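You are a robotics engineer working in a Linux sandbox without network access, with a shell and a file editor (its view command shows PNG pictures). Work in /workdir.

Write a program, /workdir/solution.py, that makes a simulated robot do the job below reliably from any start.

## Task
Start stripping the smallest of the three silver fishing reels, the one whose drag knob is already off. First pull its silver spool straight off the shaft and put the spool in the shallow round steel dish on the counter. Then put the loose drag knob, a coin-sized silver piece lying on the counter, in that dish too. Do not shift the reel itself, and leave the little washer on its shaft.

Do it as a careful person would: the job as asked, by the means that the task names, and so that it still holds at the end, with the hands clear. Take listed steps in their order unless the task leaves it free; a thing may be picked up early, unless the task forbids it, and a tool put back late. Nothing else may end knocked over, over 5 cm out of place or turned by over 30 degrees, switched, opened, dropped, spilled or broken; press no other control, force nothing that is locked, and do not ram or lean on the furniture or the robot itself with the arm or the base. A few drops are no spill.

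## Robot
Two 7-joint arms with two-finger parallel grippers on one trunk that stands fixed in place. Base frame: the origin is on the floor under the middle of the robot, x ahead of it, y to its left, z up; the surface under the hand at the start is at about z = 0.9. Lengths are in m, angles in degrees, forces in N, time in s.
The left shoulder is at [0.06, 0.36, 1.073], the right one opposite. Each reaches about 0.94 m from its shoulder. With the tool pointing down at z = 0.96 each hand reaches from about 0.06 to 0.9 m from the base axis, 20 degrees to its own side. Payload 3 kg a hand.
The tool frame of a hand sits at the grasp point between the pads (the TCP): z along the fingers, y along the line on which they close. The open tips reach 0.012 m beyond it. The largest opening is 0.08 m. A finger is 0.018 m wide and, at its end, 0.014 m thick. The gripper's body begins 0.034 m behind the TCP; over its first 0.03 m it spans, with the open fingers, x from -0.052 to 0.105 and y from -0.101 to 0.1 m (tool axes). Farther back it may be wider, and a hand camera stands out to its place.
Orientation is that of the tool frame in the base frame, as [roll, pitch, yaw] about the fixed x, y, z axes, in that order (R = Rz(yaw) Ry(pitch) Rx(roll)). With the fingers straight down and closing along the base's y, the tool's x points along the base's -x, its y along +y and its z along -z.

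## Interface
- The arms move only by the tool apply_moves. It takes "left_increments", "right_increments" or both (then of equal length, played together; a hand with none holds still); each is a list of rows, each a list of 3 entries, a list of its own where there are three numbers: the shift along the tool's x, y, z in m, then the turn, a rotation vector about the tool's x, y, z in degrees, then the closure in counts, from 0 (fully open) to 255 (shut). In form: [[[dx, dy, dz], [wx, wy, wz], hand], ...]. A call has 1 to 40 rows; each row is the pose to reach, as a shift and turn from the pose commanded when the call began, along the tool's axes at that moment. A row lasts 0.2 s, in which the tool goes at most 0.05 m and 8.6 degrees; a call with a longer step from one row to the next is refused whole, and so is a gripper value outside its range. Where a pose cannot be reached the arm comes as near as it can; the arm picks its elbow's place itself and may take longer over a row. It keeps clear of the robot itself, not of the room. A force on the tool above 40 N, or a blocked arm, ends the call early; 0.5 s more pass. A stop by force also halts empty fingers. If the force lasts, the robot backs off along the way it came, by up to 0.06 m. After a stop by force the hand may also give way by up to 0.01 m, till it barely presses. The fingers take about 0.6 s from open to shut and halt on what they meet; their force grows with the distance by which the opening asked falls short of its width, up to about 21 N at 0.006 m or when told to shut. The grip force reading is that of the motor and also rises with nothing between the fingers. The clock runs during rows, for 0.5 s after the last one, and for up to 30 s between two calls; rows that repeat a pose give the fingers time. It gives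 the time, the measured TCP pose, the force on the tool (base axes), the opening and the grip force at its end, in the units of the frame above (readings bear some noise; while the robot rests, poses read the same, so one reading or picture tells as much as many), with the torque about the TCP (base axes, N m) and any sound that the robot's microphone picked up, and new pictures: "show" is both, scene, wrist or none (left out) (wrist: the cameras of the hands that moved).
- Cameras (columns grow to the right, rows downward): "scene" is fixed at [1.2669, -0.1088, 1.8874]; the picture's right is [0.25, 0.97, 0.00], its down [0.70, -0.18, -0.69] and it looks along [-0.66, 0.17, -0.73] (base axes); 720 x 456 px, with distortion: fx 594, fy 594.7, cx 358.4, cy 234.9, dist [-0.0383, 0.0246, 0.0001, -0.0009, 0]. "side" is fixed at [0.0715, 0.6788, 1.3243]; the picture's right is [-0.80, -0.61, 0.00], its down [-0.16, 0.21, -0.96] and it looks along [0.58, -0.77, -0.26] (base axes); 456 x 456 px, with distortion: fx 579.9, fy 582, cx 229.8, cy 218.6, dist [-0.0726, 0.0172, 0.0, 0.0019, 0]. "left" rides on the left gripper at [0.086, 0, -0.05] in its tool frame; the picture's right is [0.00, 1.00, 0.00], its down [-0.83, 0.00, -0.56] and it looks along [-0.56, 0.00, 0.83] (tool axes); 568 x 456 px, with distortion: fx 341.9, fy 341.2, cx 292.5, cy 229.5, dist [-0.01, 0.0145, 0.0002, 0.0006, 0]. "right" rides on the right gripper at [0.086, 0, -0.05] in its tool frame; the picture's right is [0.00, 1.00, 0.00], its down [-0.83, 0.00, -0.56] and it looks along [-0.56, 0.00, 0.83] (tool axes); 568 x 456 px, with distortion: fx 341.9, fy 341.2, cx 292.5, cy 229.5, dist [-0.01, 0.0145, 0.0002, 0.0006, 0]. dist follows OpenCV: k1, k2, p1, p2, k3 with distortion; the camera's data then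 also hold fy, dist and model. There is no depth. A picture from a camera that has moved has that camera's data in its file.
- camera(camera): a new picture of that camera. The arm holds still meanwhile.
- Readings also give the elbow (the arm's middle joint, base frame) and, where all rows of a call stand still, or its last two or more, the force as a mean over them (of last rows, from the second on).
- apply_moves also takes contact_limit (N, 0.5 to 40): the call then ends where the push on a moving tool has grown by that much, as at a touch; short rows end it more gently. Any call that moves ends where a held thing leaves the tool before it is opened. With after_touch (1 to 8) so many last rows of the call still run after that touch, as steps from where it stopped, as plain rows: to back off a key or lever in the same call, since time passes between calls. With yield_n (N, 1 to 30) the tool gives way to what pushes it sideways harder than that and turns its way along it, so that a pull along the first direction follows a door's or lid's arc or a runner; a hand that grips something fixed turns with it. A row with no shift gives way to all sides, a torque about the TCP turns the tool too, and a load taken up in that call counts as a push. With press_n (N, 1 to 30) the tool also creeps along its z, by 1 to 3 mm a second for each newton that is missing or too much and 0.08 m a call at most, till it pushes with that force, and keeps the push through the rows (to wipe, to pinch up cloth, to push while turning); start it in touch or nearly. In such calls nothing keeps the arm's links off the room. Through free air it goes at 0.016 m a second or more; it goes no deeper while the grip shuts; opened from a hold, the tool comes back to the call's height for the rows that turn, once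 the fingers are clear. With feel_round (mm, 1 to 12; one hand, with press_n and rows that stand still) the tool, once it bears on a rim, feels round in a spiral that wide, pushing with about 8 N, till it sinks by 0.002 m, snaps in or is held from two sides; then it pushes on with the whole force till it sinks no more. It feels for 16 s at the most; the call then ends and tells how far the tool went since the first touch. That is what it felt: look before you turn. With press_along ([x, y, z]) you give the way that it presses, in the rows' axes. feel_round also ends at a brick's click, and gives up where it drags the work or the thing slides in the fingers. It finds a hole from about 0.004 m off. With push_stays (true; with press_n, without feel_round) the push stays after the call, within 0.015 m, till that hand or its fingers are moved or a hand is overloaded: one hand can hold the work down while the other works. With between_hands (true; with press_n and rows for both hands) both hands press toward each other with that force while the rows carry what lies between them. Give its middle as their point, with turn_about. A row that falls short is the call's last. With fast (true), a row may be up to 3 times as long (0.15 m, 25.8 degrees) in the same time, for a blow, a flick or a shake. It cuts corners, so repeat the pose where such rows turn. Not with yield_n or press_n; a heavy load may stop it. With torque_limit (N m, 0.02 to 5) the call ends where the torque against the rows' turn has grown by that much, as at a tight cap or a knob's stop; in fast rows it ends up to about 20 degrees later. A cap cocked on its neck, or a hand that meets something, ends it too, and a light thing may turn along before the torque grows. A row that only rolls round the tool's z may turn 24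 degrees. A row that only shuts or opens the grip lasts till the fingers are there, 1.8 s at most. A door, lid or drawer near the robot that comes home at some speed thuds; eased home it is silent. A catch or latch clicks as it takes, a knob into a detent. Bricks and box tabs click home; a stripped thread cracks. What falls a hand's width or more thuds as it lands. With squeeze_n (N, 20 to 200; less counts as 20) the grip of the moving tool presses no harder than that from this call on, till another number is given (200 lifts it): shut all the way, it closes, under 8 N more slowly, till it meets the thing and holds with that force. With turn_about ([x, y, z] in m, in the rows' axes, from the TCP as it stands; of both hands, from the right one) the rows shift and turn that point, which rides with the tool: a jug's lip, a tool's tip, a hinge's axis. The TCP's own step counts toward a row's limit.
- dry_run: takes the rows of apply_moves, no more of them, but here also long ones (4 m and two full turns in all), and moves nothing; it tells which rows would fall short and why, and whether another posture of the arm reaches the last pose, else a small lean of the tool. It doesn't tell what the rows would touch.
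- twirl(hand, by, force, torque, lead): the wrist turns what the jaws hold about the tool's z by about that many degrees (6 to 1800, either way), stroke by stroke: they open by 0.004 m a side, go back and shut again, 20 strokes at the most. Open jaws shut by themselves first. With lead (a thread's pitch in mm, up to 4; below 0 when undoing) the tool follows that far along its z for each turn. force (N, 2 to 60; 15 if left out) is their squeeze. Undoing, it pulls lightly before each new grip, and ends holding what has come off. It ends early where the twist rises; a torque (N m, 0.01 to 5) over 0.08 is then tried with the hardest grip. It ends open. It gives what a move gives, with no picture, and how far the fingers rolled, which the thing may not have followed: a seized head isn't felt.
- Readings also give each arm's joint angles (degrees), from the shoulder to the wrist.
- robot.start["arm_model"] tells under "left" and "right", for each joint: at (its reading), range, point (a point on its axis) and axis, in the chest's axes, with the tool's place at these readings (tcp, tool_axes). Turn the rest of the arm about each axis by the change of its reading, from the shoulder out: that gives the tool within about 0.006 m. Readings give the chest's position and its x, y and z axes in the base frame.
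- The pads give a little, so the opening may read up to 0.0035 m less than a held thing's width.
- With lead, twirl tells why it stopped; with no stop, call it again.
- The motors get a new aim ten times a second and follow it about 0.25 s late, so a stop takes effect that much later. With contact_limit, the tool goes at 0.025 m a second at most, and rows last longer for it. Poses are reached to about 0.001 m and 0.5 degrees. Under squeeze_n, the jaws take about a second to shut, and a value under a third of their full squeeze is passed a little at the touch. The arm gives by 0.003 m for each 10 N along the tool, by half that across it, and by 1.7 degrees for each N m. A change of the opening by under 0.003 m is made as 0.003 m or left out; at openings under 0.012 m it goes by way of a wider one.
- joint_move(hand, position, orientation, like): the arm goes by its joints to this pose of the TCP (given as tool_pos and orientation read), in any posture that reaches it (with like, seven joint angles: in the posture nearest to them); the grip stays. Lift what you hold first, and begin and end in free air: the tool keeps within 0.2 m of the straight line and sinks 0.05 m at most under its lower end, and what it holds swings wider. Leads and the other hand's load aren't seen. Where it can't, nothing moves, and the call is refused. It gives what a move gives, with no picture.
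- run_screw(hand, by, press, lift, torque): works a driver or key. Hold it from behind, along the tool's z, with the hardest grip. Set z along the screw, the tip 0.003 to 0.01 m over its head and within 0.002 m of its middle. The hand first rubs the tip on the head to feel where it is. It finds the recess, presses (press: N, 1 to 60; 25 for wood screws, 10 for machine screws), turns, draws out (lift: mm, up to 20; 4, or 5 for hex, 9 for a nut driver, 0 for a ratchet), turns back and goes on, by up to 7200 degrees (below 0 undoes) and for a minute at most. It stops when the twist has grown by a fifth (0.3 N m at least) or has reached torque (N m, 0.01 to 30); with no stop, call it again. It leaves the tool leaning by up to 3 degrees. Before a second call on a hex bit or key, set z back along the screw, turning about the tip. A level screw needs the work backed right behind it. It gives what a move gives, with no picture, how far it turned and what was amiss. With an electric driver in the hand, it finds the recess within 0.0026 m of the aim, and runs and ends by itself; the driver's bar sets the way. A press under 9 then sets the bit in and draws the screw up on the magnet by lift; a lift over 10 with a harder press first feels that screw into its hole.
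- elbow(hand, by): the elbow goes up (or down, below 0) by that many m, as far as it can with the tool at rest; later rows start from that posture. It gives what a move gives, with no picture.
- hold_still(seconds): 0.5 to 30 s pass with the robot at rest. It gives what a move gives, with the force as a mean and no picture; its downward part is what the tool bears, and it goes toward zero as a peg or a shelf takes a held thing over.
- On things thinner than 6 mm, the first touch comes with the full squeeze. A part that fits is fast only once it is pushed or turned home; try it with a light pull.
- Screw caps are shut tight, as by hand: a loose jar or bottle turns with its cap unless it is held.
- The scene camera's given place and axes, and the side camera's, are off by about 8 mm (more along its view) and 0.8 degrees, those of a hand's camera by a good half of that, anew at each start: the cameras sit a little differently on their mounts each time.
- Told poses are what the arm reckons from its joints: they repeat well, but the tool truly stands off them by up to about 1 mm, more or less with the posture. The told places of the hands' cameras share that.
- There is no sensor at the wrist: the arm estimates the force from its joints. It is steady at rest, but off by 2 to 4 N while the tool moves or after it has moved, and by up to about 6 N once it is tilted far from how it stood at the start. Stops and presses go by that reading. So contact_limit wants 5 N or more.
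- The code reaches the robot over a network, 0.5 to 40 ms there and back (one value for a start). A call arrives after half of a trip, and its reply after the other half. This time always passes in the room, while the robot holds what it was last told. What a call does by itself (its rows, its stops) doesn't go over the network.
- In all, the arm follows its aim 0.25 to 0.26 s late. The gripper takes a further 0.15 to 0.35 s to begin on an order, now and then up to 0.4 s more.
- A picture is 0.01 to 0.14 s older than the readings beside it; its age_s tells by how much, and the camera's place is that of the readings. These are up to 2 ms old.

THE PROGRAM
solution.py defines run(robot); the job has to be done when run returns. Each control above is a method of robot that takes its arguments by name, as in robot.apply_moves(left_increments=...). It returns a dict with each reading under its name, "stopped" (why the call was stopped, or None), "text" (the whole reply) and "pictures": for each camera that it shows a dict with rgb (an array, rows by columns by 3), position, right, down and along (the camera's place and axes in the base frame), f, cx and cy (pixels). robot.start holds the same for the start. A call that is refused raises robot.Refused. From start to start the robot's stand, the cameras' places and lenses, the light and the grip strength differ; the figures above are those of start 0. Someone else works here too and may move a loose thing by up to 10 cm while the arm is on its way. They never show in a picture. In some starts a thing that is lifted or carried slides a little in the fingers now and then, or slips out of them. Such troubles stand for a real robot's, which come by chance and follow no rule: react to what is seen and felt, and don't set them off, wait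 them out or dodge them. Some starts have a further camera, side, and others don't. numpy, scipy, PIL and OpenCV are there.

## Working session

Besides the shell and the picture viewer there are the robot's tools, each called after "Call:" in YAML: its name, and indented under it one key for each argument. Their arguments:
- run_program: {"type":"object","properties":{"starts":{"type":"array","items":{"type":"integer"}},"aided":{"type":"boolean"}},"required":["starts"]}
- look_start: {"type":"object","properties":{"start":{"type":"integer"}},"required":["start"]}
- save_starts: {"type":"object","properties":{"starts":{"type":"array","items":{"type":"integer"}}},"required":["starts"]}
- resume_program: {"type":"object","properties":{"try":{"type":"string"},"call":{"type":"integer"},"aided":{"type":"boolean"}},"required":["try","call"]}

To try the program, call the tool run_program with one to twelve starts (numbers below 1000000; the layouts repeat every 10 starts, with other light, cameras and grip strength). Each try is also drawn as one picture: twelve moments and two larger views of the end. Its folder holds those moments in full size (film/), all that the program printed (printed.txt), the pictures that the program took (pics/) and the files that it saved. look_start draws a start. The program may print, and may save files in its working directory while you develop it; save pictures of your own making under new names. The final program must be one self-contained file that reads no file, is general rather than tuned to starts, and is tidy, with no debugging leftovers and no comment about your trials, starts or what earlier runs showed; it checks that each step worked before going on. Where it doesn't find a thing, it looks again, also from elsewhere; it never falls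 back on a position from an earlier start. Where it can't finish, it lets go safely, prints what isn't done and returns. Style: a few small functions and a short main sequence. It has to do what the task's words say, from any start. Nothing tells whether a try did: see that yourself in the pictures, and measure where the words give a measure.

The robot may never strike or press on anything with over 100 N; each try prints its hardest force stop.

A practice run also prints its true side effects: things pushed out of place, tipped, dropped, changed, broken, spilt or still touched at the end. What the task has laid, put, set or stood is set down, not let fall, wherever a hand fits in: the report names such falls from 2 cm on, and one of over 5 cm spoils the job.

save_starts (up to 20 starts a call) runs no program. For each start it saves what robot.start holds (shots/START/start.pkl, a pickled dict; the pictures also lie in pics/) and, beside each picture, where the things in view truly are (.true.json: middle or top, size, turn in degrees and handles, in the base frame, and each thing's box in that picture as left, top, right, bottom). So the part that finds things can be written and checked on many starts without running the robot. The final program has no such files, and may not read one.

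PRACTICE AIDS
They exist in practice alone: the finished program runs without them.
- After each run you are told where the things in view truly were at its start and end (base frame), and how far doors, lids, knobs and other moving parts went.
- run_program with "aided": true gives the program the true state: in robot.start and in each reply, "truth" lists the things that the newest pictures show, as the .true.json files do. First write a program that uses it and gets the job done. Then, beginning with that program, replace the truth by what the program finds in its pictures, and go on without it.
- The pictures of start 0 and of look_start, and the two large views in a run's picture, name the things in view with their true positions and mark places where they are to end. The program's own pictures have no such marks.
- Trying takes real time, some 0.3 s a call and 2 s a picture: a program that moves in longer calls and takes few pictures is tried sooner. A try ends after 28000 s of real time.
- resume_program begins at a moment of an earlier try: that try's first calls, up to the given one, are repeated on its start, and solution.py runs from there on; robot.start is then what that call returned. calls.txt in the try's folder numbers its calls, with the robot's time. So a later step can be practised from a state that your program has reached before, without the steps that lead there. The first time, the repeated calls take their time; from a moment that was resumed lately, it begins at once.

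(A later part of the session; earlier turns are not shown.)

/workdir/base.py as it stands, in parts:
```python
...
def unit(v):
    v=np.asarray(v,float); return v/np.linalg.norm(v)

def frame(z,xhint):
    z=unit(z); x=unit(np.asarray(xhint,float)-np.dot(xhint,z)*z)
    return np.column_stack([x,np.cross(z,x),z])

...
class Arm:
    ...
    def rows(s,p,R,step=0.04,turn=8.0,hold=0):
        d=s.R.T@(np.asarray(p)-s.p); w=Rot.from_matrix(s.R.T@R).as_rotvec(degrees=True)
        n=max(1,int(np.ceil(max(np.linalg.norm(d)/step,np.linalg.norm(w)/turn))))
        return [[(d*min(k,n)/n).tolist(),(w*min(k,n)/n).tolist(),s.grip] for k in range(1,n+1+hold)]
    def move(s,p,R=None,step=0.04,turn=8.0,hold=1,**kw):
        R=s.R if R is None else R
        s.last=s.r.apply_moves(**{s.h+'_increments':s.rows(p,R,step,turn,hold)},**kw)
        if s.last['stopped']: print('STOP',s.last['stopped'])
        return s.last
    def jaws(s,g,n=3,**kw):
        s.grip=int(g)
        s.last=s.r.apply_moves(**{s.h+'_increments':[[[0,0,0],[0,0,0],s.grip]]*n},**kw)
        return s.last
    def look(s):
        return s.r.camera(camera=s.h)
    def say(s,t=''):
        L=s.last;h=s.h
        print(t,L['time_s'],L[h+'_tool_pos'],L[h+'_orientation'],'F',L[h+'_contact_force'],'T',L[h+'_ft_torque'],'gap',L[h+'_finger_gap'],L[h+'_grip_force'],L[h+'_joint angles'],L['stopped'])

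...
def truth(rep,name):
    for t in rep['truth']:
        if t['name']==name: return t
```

View /workdir/v/a.png

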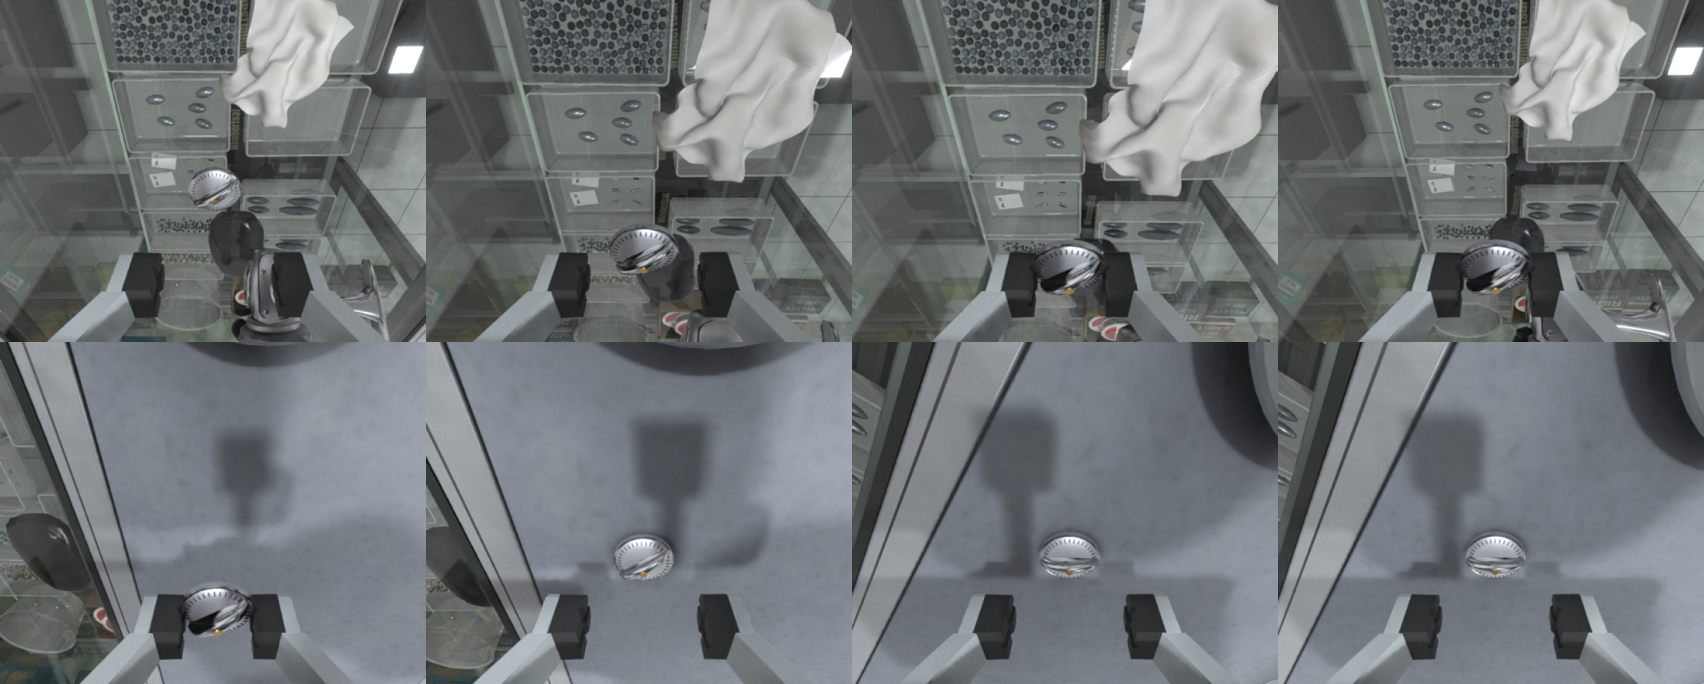

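```bash
cd /workdir; cat > main_a1.py <<'E'
rot=lambda ax,d: Rot.from_rotvec(np.radians(d)*unit(ax)).as_matrix()
NAMES={'reel':'small silver reel','spool':'small silver reel spool','knob':'small silver reel drag knob','dish':'parts dish','washer':'small silver reel washer'}
LOG=[]; T={}
def see(arm,tag):
    r=arm.look(); now={}
    for k,n in NAMES.items():
        t=truth(r,n)
        if t:
            now[k]=t
            if k in T and np.linalg.norm(np.array(t['centre'])-T[k]['centre'])>0.0015 and not (k in tag and 'held' in tag): print('   ',tag,k,'->',t['centre'],t['yaw'],t['tilt'])
            T[k]=t
    LOG.append(dict(tag=tag,hand=arm.h,pic=r['pictures'][arm.h],gap=arm.last[arm.h+'_finger_gap'],truth=dict(T),seen=list(now),all=r['truth']))
def at(k): return np.array(T[k]['centre'])
def both(L,Q,pl,pr):
    a=L.rows(*pl,hold=0); b=Q.rows(*pr,hold=0); n=max(len(a),len(b))+2
    a+=[a[-1]]*(n-len(a)); b+=[b[-1]]*(n-len(b))
    L.last=Q.last=L.r.apply_moves(left_increments=a,right_increments=b)
def cnt(g): return int(round(255*(1-g/0.08)))
def job(robot):
    L=Arm(robot,'left'); Q=Arm(robot,'right')
    for k,n in NAMES.items():
        if truth(robot.start,n): T[k]=truth(robot.start,n)
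    for h in ('left','right'): LOG.append(dict(tag='start',hand=h,pic=robot.start['pictures'][h],gap=robot.start[h+'_finger_gap'],truth=dict(T),seen=[],all=robot.start['truth']))
    D=frame([0,0,-1],[-1,0,0]); S=rot([0,1,0],18)@D
    for y in (0.26,0.16,0.06):
        both(L,Q,([0.54,y,1.22],S),([0.54,y-0.32,1.22],S)); see(L,'survey'); see(Q,'survey')
    c=at('spool')+[0,0.0004,0]
    a=unit([-0.05,0.64,0.768]); v=np.array([0.17,0.76,-0.625]); v=unit(v-(v@a)*a); u=np.cross(a,v)
    R=rot(u,-5)@frame(v,a); p=c+0.0715*u-0.013*a-0.008*R[:,2]
    RL=frame(-a,-v); L.grip=cnt(0.056)
    for off in (0.12*a+0.05*v,0.09*a+0.04*u,0.09*a-0.03*u):
        L.move(c+off,RL,hold=2); see(L,'reel')
    Q.last=L.last; Q.grip=cnt(0.024)
    Q.move(p-R[:,2]*0.08+[0,0,0.1],R); Q.move(p-R[:,2]*0.08,R,hold=2); see(Q,'foot far')
    Q.move(p-R[:,2]*0.025,R,hold=2); see(Q,'foot near')
    Q.move(p,R,step=0.005,hold=2,contact_limit=8); see(Q,'foot at'); see(L,'spool watch')
    Q.jaws(255,n=1); Q.say('foot'); L.last=Q.last
    L.move(c+0.055*a,RL,hold=2); see(L,'spool near'); c=at('spool')+[0,0.0004,0]
    L.move(c+0.026*a,RL,step=0.005,hold=2,contact_limit=8); see(L,'spool over')
    L.jaws(cnt(0.049),n=1); L.say('narrow')
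    L.move(c+0.018*a,RL,step=0.003,hold=2,contact_limit=8); L.say('deep'); see(L,'spool at')
    L.jaws(255,n=1); L.say('spool')
    L.move(c+0.068*a,RL,step=0.003,hold=2); L.say('pulled'); see(L,'spool held pulled'); see(Q,'stripped')
    Q.last=L.last; Q.jaws(cnt(0.02),n=1); Q.move(p-R[:,2]*0.07,R,step=0.02); see(Q,'stripped far')
    Q.move([0.55,-0.2,1.15],rot([0,0,1],40)@D); Q.move([0.5,-0.38,1.2],D); L.last=Q.last
    L.move(c+[-0.14,0.06,0.04],rot([0,0,1],40)@D,step=0.03); L.say('carry'); see(L,'spool held way')
    for i in range(3):
        d=at('dish'); L.move([d[0],d[1]+0.02,0.975],D,step=0.03,hold=2); L.say('hover'); see(L,'spool held hover')
        if np.linalg.norm(d-at('dish'))>0.003: continue
        L.move([d[0],d[1]+0.02,0.945],D,step=0.01)
        L.move([d[0],d[1]+0.02,0.93],D,step=0.002,hold=0,contact_limit=6); L.say('down'); see(L,'spool held down')
        if np.linalg.norm(d-at('dish'))<0.005: break
        L.move([d[0],d[1]+0.02,0.975],D)
    print('spool',T['spool']['centre'],T['spool']['tilt'])
    L.jaws(cnt(0.054),n=1); L.move(L.p+[0,0,0.07],D,step=0.02,hold=2); see(L,'placed'); L.move(L.p+[0.02,0.06,0.04],D,hold=2); see(L,'placed')
    L.grip=0; L.move([0.5,0.3,1.2],D); Q.last=L.last
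    K=frame([0,0,-1],[0,-1,0]); Q.grip=cnt(0.044)
    for i in range(4):
        k=at('knob'); Q.move([k[0],k[1]-0.04,1.06],K,hold=2); see(Q,'knob far'); Q.move([k[0]-0.04,k[1],1.06],K,hold=2); see(Q,'knob far')
        Q.move([k[0],k[1],1.05],K); Q.move([k[0],k[1],0.96],K,step=0.02,hold=2); see(Q,'knob near')
        if np.linalg.norm(k-at('knob'))>0.003: Q.move([k[0],k[1],1.06],K); print('knob moved; stop'); see(Q,'knob lost'); return
        Q.move([k[0],k[1],0.918],K,step=0.01); Q.move([k[0],k[1],0.909],K,step=0.002,hold=0,contact_limit=6); see(Q,'knob at')
        if np.linalg.norm(k-at('knob'))>0.003: Q.move([k[0],k[1],1.06],K); print('knob moved late; stop'); see(Q,'knob lost'); return
        Q.jaws(255,n=1); Q.say('knob'); Q.move([k[0],k[1],0.95],K,step=0.01); Q.say('lift'); see(Q,'knob held')
        break
    d=at('dish'); Q.move([d[0]+0.12,d[1]+0.03,0.955],K,step=0.03); Q.say('way')
    for i in range(3):
        d=at('dish'); Q.move([d[0],d[1]-0.022,0.965],K,step=0.03,hold=2); Q.say('hover'); see(Q,'knob held hover')
        if np.linalg.norm(d-at('dish'))<0.003: break
    Q.move([d[0],d[1]-0.022,0.922],K,step=0.01); Q.move([d[0],d[1]-0.022,0.909],K,step=0.002,hold=0,contact_limit=6); Q.say('down'); see(Q,'knob held down')
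    Q.jaws(cnt(0.034),n=1); Q.move(Q.p+[0,0,0.09],K,step=0.02,hold=2); see(Q,'done'); Q.move(Q.p+[0.05,0,0.05],K,hold=2); see(Q,'done')
def run(robot):
    try: job(robot)
    finally:
        pickle.dump(LOG,open('log.pkl','wb'))
        print({k:(t['centre'],t['yaw'],t['tilt']) for k,t in T.items()})
E
sed -i "s/print(t,L\['time_s'\].*/print(t,L['time_s'],L[h+'_tool_pos'],'F',L[h+'_contact_force'],'gap',L[h+'_finger_gap'],L[h+'_grip_force'])/; s/print('STOP',s.last\['stopped'\])/print('STOP',s.last['stopped'][:110])/" base.py; cat base.py main_a1.py > solution.py
```

```text
(no output)
```

Call:
run_program:
  starts: [1,2]
  aided: true

```text
start 1: the program ran to its end; ended at 82 s after 77 calls; force stops 0; side effects: none; picture: runs/007_start1/film.png
truly, at the start (base frame, m): small silver reel middle [0.694, 0.114, 0.938], turned -103.0 degrees; small silver reel spool middle [0.722, 0.13, 0.962], turned -103.0 degrees; parts dish middle [0.473, -0.05, 0.911], turned -90.0 degrees; small silver reel drag knob middle [0.757, 0.035, 0.906], turned -90.0 degrees; bronze reel drag knob middle [0.678, 0.427, 1.002], turned -93.0 degrees; bronze reel bail middle [0.701, 0.398, 1.0], turned to -0.0 degrees (shut 0.0, open 118.0); bronze reel spool middle [0.682, 0.409, 0.98], turned -93.0 degrees; crumpled tissue middle [0.665, -0.223, 0.912], its own corners [[0.686, -0.152, 0.911], [0.731, -0.171, 0.914], [0.639, -0.289, 0.9], [0.619, -0.294, 0.91]], 20% lying open; large silver reel bail middle [0.748, -0.29, 0.996], turned to -0.0 degrees (shut 0.0, open 118.0); medium silver reel drag knob middle [0.773, -0.131, 0.99], turned -129.0 degrees; bronze reel rotor middle [0.686, 0.394, 0.96], turned to -0.0 degrees (shut 0.0, open 360.0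); medium silver reel spool middle [0.766, -0.146, 0.97], turned -129.0 degrees; large silver reel drag knob middle [0.777, -0.266, 1.005], turned -115.0 degrees; medium silver reel rotor middle [0.761, -0.159, 0.953], turned to -0.0 degrees (shut 0.0, open 360.0); bronze reel middle [0.648, 0.382, 0.949], turned -93.0 degrees; medium silver reel bail middle [0.788, -0.158, 0.979], turned to -0.0 degrees (shut 0.0, open 118.0)
truly, at the end (base frame, m): small silver reel middle [0.693, 0.113, 0.938], turned -104.0 degrees; small silver reel spool middle [0.474, -0.029, 0.923], turned 180.0 degrees; parts dish middle [0.473, -0.049, 0.911], turned -90.0 degrees; small silver reel drag knob middle [0.474, -0.071, 0.91], turned -90.0 degrees; crumpled tissue middle [0.665, -0.223, 0.912], its own corners [[0.686, -0.152, 0.911], [0.731, -0.171, 0.914], [0.639, -0.289, 0.9], [0.619, -0.294, 0.91]], 20% lying open; torn tissue scrap middle [0.732, -0.029, 0.906], its own corners [[0.704, -0.042, 0.902], [0.739, -0.055, 0.9], [0.748, -0.024, 0.902], [0.729, -0.002, 0.9]], 64% lying open; medium silver reel drag knob middle [0.773, -0.131, 0.99], turned -129.0 degrees; medium silver reel spool middle [0.766, -0.146, 0.97], turned -129.0 degrees; medium silver reel middle [0.73, -0.149, 0.943], turned -129.0 degrees; medium silver reel rotor middle [0.761, -0.159, 0.953], turned to -0.0 degrees (shut 0.0, open 360.0); medium silver reel bail middle [0.788, -0.158, 0.979], turned to -0.0 degrees (shut 0.0, open 118.0); small silver reel rotor middle [0.722, 0.116, 0.946], turned to -2.7 degrees (shut 0.0, open 360.0); bronze reel drag knob middle [0.678, 0.427, 1.002], turned -93.0 degrees; small silver reel washer middle [0.721, 0.127, 0.96], turned -104.0 degrees; medium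 silver reel crank middle [0.775, -0.145, 0.915], turned to -0.0 degrees (shut 0.0, open 360.0); medium silver reel anti-reverse switch middle [0.772, -0.185, 0.939], turned to -22.0 degrees (shut -22.0, open 22.0)
truly, parts that move: bronze reel bail turns from 0 (shut) to 118 (open) degrees: -0 at the start, -0 to -0 on the way, -0 at the end; large silver reel bail turns from 0 (shut) to 118 (open) degrees: -0 at the start, -0 to -0 on the way, -0 at the end; bronze reel rotor turns from 0 (shut) to 360 (open) degrees: -0 at the start, -0 to -0 on the way, -0 at the end; medium silver reel rotor turns from 0 (shut) to 360 (open) degrees: -0 at the start, -0 to -0 on the way, -0 at the end; medium silver reel bail turns from 0 (shut) to 118 (open) degrees: -0 at the start, -0 to -0 on the way, -0 at the end; bronze reel anti-reverse switch turns from -22 (shut) to 22 (open) degrees: -22 at the start, -22 to -22 on the way, -22 at the end; small silver reel bail turns from 0 (shut) to 118 (open) degrees: -0 at the start, -0 to -0 on the way, -0 at the end; small silver reel rotor turns from 0 (shut) to 360 (open) degrees: -0 at the start, -3.5 to -0 on the way, -2.7 at the end
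foot 19.9 [0.6508, 0.1223, 0.9459] F [-1.6, 0.4, 1.0] gap 0.0021 41.6
narrow 24.4 [0.7196, 0.1469, 0.982] F [1.0, 1.6, -0.6] gap 0.049 0.0
deep 26.0 [0.7198, 0.1415, 0.9758] F [0.3, 0.9, -0.1] gap 0.049 0.1
spool 27.6 [0.7198, 0.1416, 0.9754] F [0.5, 1.9, -0.3] gap 0.042 41.8
pulled 31.9 [0.7177, 0.1736, 1.014] F [2.3, -0.1, -3.6] gap 0.042 41.8
carry 43.1 [0.5814, 0.1907, 1.0024] F [0.2, 1.1, -2.1] gap 0.042 42.1
hover 45.9 [0.4722, -0.0302, 0.9755] F [1.6, 0.9, -1.2] gap 0.042 41.8
STOP stopped in row 4 (left hand): the force on the tool changed by as much as was asked; the commanded pose now li
down 48.7 [0.4735, -0.0301, 0.9426] F [1.2, 1.8, -1.4] gap 0.042 42.0
spool [0.474, -0.03, 0.923] 1
knob 68.0 [0.7566, 0.035, 0.9125] F [-2.5, 2.8, 4.6] gap 0.026 41.9
lift 69.5 [0.7572, 0.0347, 0.9469] F [-2.0, -0.4, -2.8] gap 0.026 41.5
way 71.6 [0.5935, -0.0198, 0.9548] F [0.9, 1.4, -1.0] gap 0.026 41.8
hover 73.5 [0.4725, -0.0704, 0.9643] F [-0.6, -0.4, 0.2] gap 0.026 42.2
STOP stopped in row 7 (right hand): the force on the tool changed by as much as was asked; the commanded pose now l
down 77.1 [0.4738, -0.0706, 0.9164] F [-0.5, -0.2, 4.1] gap 0.026 42.4
{'reel': ([0.693, 0.113, 0.938], -104.0, 40), 'spool': ([0.474, -0.029, 0.923], 180.0, 0), 'knob': ([0.474, -0.071, 0.91], -90.0, 0), 'dish': ([0.473, -0.049, 0.911], -90.0, 0), 'washer': ([0.721, 0.127, 0.96], -104.0, 40)}

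start 2: the program ran to its end; ended at 83 s after 77 calls; force stops 0; side effects: small silver reel drag knob was let fall 4 cm into its place; picture: runs/007_start2/film.png
truly, at the start (base frame, m): small silver reel middle [0.694, 0.064, 0.938], turned -103.0 degrees; small silver reel spool middle [0.722, 0.08, 0.962], turned -103.0 degrees; parts dish middle [0.473, -0.1, 0.911], turned -90.0 degrees; small silver reel drag knob middle [0.757, -0.015, 0.906], turned -90.0 degrees; bronze reel bail middle [0.701, 0.348, 1.0], turned to -0.0 degrees (shut 0.0, open 118.0); bronze reel drag knob middle [0.678, 0.377, 1.002], turned -93.0 degrees; bronze reel spool middle [0.682, 0.359, 0.98], turned -93.0 degrees; bronze reel rotor middle [0.686, 0.344, 0.96], turned to -0.0 degrees (shut 0.0, open 360.0); bronze reel middle [0.648, 0.332, 0.949], turned -93.0 degrees; crumpled tissue middle [0.665, -0.273, 0.912], its own corners [[0.686, -0.202, 0.911], [0.731, -0.221, 0.914], [0.639, -0.339, 0.9], [0.619, -0.344, 0.91]], 20% lying open; large silver reel bail middle [0.748, -0.34, 0.996], turned to -0.0 degrees (shut 0.0, open 118.0); bronze reel crank middle [0.688, 0.366, 0.917], turned to -0.0 degrees (shut 0.0, open 360.0); large silver reel drag knob middle [0.777, -0.316, 1.005], turned -115.0 degrees; medium silver reel drag knob middle [0.773, -0.181, 0.99], turned -129.0 degrees; medium silver reel spool middle [0.766, -0.196, 0.97], turned -129.0 degrees; bronze reel grip middle [0.691, 0.421, 0.917], turned to 0.0 degrees (shut 0.0, open 360.0)
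truly, at the end (base frame, m): small silver reel middle [0.694, 0.063, 0.938], turned -104.0 degrees; small silver reel spool middle [0.468, -0.081, 0.923], turned 177.0 degrees; parts dish middle [0.465, -0.101, 0.911], turned -93.0 degrees; small silver reel drag knob middle [0.545, -0.087, 0.906], turned -130.0 degrees; crumpled tissue middle [0.665, -0.273, 0.912], its own corners [[0.686, -0.202, 0.911], [0.731, -0.221, 0.914], [0.639, -0.339, 0.9], [0.619, -0.344, 0.91]], 20% lying open; torn tissue scrap middle [0.732, -0.079, 0.906], its own corners [[0.704, -0.092, 0.902], [0.739, -0.105, 0.9], [0.748, -0.074, 0.902], [0.729, -0.052, 0.9]], 64% lying open; medium silver reel drag knob middle [0.773, -0.181, 0.99], turned -129.0 degrees; medium silver reel spool middle [0.766, -0.196, 0.97], turned -129.0 degrees; medium silver reel middle [0.73, -0.199, 0.943], turned -129.0 degrees; medium silver reel rotor middle [0.761, -0.209, 0.953], turned to -0.0 degrees (shut 0.0, open 360.0); bronze reel drag knob middle [0.678, 0.377, 1.002], turned -93.0 degrees; bronze reel bail middle [0.701, 0.348, 1.0], turned to -0.0 degrees (shut 0.0, open 118.0); bronze reel spool middle [0.682, 0.359, 0.98], turned -93.0 degrees; medium silver reel bail middle [0.788, -0.208, 0.979], turned to -0.0 degrees (shut 0.0, open 118.0); small silver reel rotor middle [0.722, 0.066, 0.946], turned to -3.5 degrees (shut 0.0, open 360.0); small silver reel washer middle [0.721, 0.077, 0.96], turned -104.0 degrees
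truly, parts that move: bronze reel bail turns from 0 (shut) to 118 (open) degrees: -0 at the start, -0 to -0 on the way, -0 at the end; bronze reel rotor turns from 0 (shut) to 360 (open) degrees: -0 at the start, -0 to -0 on the way, -0 at the end; large silver reel bail turns from 0 (shut) to 118 (open) degrees: -0 at the start, -0 to -0 on the way, -0 at the end; bronze reel crank turns from 0 (shut) to 360 (open) degrees: -0 at the start, -0 to -0 on the way, -0 at the end; bronze reel grip turns from 0 (shut) to 360 (open) degrees: 0 at the start, 0 to 0 on the way, 0 at the end; small silver reel rotor turns from 0 (shut) to 360 (open) degrees: -0 at the start, -3.5 to -0 on the way, -3.5 at the end; small silver reel bail turns from 0 (shut) to 118 (open) degrees: -0 at the start, -0 to -0 on the way, -0 at the end; small silver reel anti-reverse switch turns from -22 (shut) to 22 (open) degrees: -22 at the start, -22 to -22 on the way, -22 at the end
foot 20.7 [0.6512, 0.073, 0.9457] F [-0.3, 1.8, 1.1] gap 0.002 31.2
narrow 25.3 [0.72, 0.0966, 0.9818] F [-0.7, 3.0, -1.6] gap 0.049 0.0
deep 26.9 [0.7206, 0.0926, 0.9759] F [0.0, 0.8, 0.6] gap 0.049 0.1
spool 28.5 [0.7205, 0.0914, 0.9761] F [-0.3, 1.4, -0.8] gap 0.042 30.7
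pulled 32.9 [0.7176, 0.1238, 1.0141] F [0.3, 0.5, -1.4] gap 0.042 31.1
carry 44.1 [0.5808, 0.1418, 1.0022] F [0.9, -0.5, -2.7] gap 0.042 31.0
hover 46.8 [0.4729, -0.0804, 0.9762] F [0.4, -1.0, -2.6] gap 0.042 30.1
STOP stopped in row 5 (left hand): the force on the tool changed by as much as was asked; the commanded pose now li
down 49.8 [0.474, -0.0809, 0.9429] F [0.2, 0.2, -1.3] gap 0.042 30.4
spool [0.473, -0.08, 0.923] 1
knob 69.6 [0.758, -0.0151, 0.9123] F [0.8, 2.3, 6.3] gap 0.026 31.1
lift 71.2 [0.7569, -0.0146, 0.9466] F [0.3, 0.5, 0.0] gap 0.026 30.7
way 73.1 [0.5922, -0.0712, 0.9551] F [0.7, 1.3, -1.0] gap 0.0248 30.9
STOP stopped in row 4 (right hand): the held thing left the tool; the commanded pose is now the measured one
hover 74.3 [0.5205, -0.1009, 0.9599] F [0.0, 0.2, 0.3] gap 0.0 21.5
STOP stopped in row 5 (right hand): the force on the tool changed by as much as was asked; the commanded pose now l
down 78.0 [0.4721, -0.1217, 0.9161] F [0.4, 1.1, 1.8] gap 0.0 21.4
    done spool -> [0.468, -0.081, 0.923] 177.0 0
    done dish -> [0.465, -0.101, 0.911] -93.0 0
{'reel': ([0.694, 0.063, 0.938], -104.0, 40), 'spool': ([0.468, -0.081, 0.923], 177.0, 0), 'knob': ([0.545, -0.087, 0.906], -130.0, 0), 'dish': ([0.465, -0.101, 0.911], -93.0, 0), 'washer': ([0.721, 0.077, 0.96], -104.0, 40)}
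```

```bash
cd /workdir && ls -la && cat base.py && cat main_a1.py
```

```text
total 128
drwxr-xr-x  7 agent agent 4096 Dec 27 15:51 .
drwxr-xr-x 22 root  root  4096 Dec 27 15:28 ..
-rw-r--r--  1 agent agent 1911 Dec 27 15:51 base.py
-rw-r--r--  1 agent agent 2817 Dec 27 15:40 coll.py
-rw-r--r--  1 agent agent 2733 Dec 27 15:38 dev.py
-rw-r--r--  1 agent agent 1546 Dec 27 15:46 fing.py
-rw-r--r--  1 agent agent 1566 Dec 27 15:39 geo.py
-rw-r--r--  1 agent agent 5182 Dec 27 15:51 main_a1.py
-rw-r--r--  1 agent agent  895 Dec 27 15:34 main_x1.py
-rw-r--r--  1 agent agent 1750 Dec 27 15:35 main_x2.py
-rw-r--r--  1 agent agent 1657 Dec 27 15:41 main_x3.py
-rw-r--r--  1 agent agent 1097 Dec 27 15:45 main_x4.py
-rw-r--r--  1 agent agent 1716 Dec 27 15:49 main_x5.py
-rw-r--r--  1 agent agent  652 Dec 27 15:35 mont.py
drwxr-xr-x  2 agent agent 4096 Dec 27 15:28 pics
drwxr-xr-x  9 agent agent 4096 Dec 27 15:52 runs
-rw-r--r--  1 agent agent 1432 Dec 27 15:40 s1.py
-rw-r--r--  1 agent agent  968 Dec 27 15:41 s2.py
drwxr-xr-x 22 agent agent 4096 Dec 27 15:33 shots
-rw-r--r--  1 agent agent 7093 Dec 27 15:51 solution.py
drwxr-xr-x  3 agent agent 4096 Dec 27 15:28 start0
-rw-r--r--  1 agent agent  666 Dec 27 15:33 summ.py
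-rw-r--r--  1 agent agent  588 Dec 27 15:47 t1.py
-rw-r--r--  1 agent agent  701 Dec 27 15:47 t2.py
-rw-r--r--  1 agent agent 3269 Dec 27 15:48 t3.py
drwxr-xr-x  2 agent agent 4096 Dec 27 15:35 v
-rw-r--r--  1 agent agent 3001 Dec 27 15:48 vis.py
-rw-r--r--  1 agent agent  176 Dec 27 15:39 x0.npy
-rw-r--r--  1 agent agent  176 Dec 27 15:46 x3.npy
-rw-r--r--  1 agent agent  670 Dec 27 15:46 z1.py
import numpy as np, cv2, pickle
from scipy.spatial.transform import Rotation as Rot

def unit(v):
    v=np.asarray(v,float); return v/np.linalg.norm(v)

def frame(z,xhint):
    z=unit(z); x=unit(np.asarray(xhint,float)-np.dot(xhint,z)*z)
    return np.column_stack([x,np.cross(z,x),z])

CAM_P=np.array([0.086,0,-0.05]); CAM_A=unit([-0.5626,0,0.8268])
class Arm:
    def __init__(s,robot,hand):
        s.r=robot; s.h=hand; s.last=robot.start; s.grip=0
    @property
    def p(s): return np.array(s.last[s.h+'_tool_pos'])
    @property
    def R(s): return Rot.from_euler('xyz',s.last[s.h+'_orientation'],degrees=True).as_matrix()
    def rows(s,p,R,step=0.04,turn=8.0,hold=0):
        d=s.R.T@(np.asarray(p)-s.p); w=Rot.from_matrix(s.R.T@R).as_rotvec(degrees=True)
        n=max(1,int(np.ceil(max(np.linalg.norm(d)/step,np.linalg.norm(w)/turn))))
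        return [[(d*min(k,n)/n).tolist(),(w*min(k,n)/n).tolist(),s.grip] for k in range(1,n+1+hold)]
    def move(s,p,R=None,step=0.04,turn=8.0,hold=1,**kw):
        R=s.R if R is None else R
        s.last=s.r.apply_moves(**{s.h+'_increments':s.rows(p,R,step,turn,hold)},**kw)
        if s.last['stopped']: print('STOP',s.last['stopped'][:110])
        return s.last
    def jaws(s,g,n=3,**kw):
        s.grip=int(g)
        s.last=s.r.apply_moves(**{s.h+'_increments':[[[0,0,0],[0,0,0],s.grip]]*n},**kw)
        return s.last
    def look(s):
        return s.r.camera(camera=s.h)
    def say(s,t=''):
        L=s.last;h=s.h
        print(t,L['time_s'],L[h+'_tool_pos'],'F',L[h+'_contact_force'],'gap',L[h+'_finger_gap'],L[h+'_grip_force'])

def view_pose(target,direction,dist,xhint):
    """tool pose whose camera looks along direction at target"""
    C=frame(direction,xhint); T=frame(CAM_A,[1,0,0])
    R=C@T.T
    return np.asarray(target)-unit(direction)*dist-R@CAM_P,R
def truth(rep,name):
    for t in rep['truth']:
        if t['name']==name: return t
rot=lambda ax,d: Rot.from_rotvec(np.radians(d)*unit(ax)).as_matrix()
NAMES={'reel':'small silver reel','spool':'small silver reel spool','knob':'small silver reel drag knob','dish':'parts dish','washer':'small silver reel washer'}
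LOG=[]; T={}
def see(arm,tag):
    r=arm.look(); now={}
    for k,n in NAMES.items():
        t=truth(r,n)
        if t:
            now[k]=t
            if k in T and np.linalg.norm(np.array(t['centre'])-T[k]['centre'])>0.0015 and not (k in tag and 'held' in tag): print('   ',tag,k,'->',t['centre'],t['yaw'],t['tilt'])
            T[k]=t
    LOG.append(dict(tag=tag,hand=arm.h,pic=r['pictures'][arm.h],gap=arm.last[arm.h+'_finger_gap'],truth=dict(T),seen=list(now),all=r['truth']))
def at(k): return np.array(T[k]['centre'])
def both(L,Q,pl,pr):
    a=L.rows(*pl,hold=0); b=Q.rows(*pr,hold=0); n=max(len(a),len(b))+2
    a+=[a[-1]]*(n-len(a)); b+=[b[-1]]*(n-len(b))
    L.last=Q.last=L.r.apply_moves(left_increments=a,right_increments=b)
def cnt(g): return int(round(255*(1-g/0.08)))
def job(robot):
    L=Arm(robot,'left'); Q=Arm(robot,'right')
    for k,n in NAMES.items():
        if truth(robot.start,n): T[k]=truth(robot.start,n)
    for h in ('left','right'): LOG.append(dict(tag='start',hand=h,pic=robot.start['pictures'][h],gap=robot.start[h+'_finger_gap'],truth=dict(T),seen=[],all=robot.start['truth']))
    D=frame([0,0,-1],[-1,0,0]); S=rot([0,1,0],18)@D
    for y in (0.26,0.16,0.06):
        both(L,Q,([0.54,y,1.22],S),([0.54,y-0.32,1.22],S)); see(L,'survey'); see(Q,'survey')
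    c=at('spool')+[0,0.0004,0]
    a=unit([-0.05,0.64,0.768]); v=np.array([0.17,0.76,-0.625]); v=unit(v-(v@a)*a); u=np.cross(a,v)
    R=rot(u,-5)@frame(v,a); p=c+0.0715*u-0.013*a-0.008*R[:,2]
    RL=frame(-a,-v); L.grip=cnt(0.056)
    for off in (0.12*a+0.05*v,0.09*a+0.04*u,0.09*a-0.03*u):
        L.move(c+off,RL,hold=2); see(L,'reel')
    Q.last=L.last; Q.grip=cnt(0.024)
    Q.move(p-R[:,2]*0.08+[0,0,0.1],R); Q.move(p-R[:,2]*0.08,R,hold=2); see(Q,'foot far')
    Q.move(p-R[:,2]*0.025,R,hold=2); see(Q,'foot near')
    Q.move(p,R,step=0.005,hold=2,contact_limit=8); see(Q,'foot at'); see(L,'spool watch')
    Q.jaws(255,n=1); Q.say('foot'); L.last=Q.last
    L.move(c+0.055*a,RL,hold=2); see(L,'spool near'); c=at('spool')+[0,0.0004,0]
    L.move(c+0.026*a,RL,step=0.005,hold=2,contact_limit=8); see(L,'spool over')
    L.jaws(cnt(0.049),n=1); L.say('narrow')
    L.move(c+0.018*a,RL,step=0.003,hold=2,contact_limit=8); L.say('deep'); see(L,'spool at')
    L.jaws(255,n=1); L.say('spool')
    L.move(c+0.068*a,RL,step=0.003,hold=2); L.say('pulled'); see(L,'spool held pulled'); see(Q,'stripped')
    Q.last=L.last; Q.jaws(cnt(0.02),n=1); Q.move(p-R[:,2]*0.07,R,step=0.02); see(Q,'stripped far')
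    Q.move([0.55,-0.2,1.15],rot([0,0,1],40)@D); Q.move([0.5,-0.38,1.2],D); L.last=Q.last
    L.move(c+[-0.14,0.06,0.04],rot([0,0,1],40)@D,step=0.03); L.say('carry'); see(L,'spool held way')
    for i in range(3):
        d=at('dish'); L.move([d[0],d[1]+0.02,0.975],D,step=0.03,hold=2); L.say('hover'); see(L,'spool held hover')
        if np.linalg.norm(d-at('dish'))>0.003: continue
        L.move([d[0],d[1]+0.02,0.945],D,step=0.01)
        L.move([d[0],d[1]+0.02,0.93],D,step=0.002,hold=0,contact_limit=6); L.say('down'); see(L,'spool held down')
        if np.linalg.norm(d-at('dish'))<0.005: break
        L.move([d[0],d[1]+0.02,0.975],D)
    print('spool',T['spool']['centre'],T['spool']['tilt'])
    L.jaws(cnt(0.054),n=1); L.move(L.p+[0,0,0.07],D,step=0.02,hold=2); see(L,'placed'); L.move(L.p+[0.02,0.06,0.04],D,hold=2); see(L,'placed')
    L.grip=0; L.move([0.5,0.3,1.2],D); Q.last=L.last
    K=frame([0,0,-1],[0,-1,0]); Q.grip=cnt(0.044)
    for i in range(4):
        k=at('knob'); Q.move([k[0],k[1]-0.04,1.06],K,hold=2); see(Q,'knob far'); Q.move([k[0]-0.04,k[1],1.06],K,hold=2); see(Q,'knob far')
        Q.move([k[0],k[1],1.05],K); Q.move([k[0],k[1],0.96],K,step=0.02,hold=2); see(Q,'knob near')
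        if np.linalg.norm(k-at('knob'))>0.003: Q.move([k[0],k[1],1.06],K); print('knob moved; stop'); see(Q,'knob lost'); return
        Q.move([k[0],k[1],0.918],K,step=0.01); Q.move([k[0],k[1],0.909],K,step=0.002,hold=0,contact_limit=6); see(Q,'knob at')
        if np.linalg.norm(k-at('knob'))>0.003: Q.move([k[0],k[1],1.06],K); print('knob moved late; stop'); see(Q,'knob lost'); return
        Q.jaws(255,n=1); Q.say('knob'); Q.move([k[0],k[1],0.95],K,step=0.01); Q.say('lift'); see(Q,'knob held')
        break
    d=at('dish'); Q.move([d[0]+0.12,d[1]+0.03,0.955],K,step=0.03); Q.say('way')
    for i in range(3):
        d=at('dish'); Q.move([d[0],d[1]-0.022,0.965],K,step=0.03,hold=2); Q.say('hover'); see(Q,'knob held hover')
        if np.linalg.norm(d-at('dish'))<0.003: break
    Q.move([d[0],d[1]-0.022,0.922],K,step=0.01); Q.move([d[0],d[1]-0.022,0.909],K,step=0.002,hold=0,contact_limit=6); Q.say('down'); see(Q,'knob held down')
    Q.jaws(cnt(0.034),n=1); Q.move(Q.p+[0,0,0.09],K,step=0.02,hold=2); see(Q,'done'); Q.move(Q.p+[0.05,0,0.05],K,hold=2); see(Q,'done')
def run(robot):
    try: job(robot)
    finally:
        pickle.dump(LOG,open('log.pkl','wb'))
        print({k:(t['centre'],t['yaw'],t['tilt']) for k,t in T.items()})
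```

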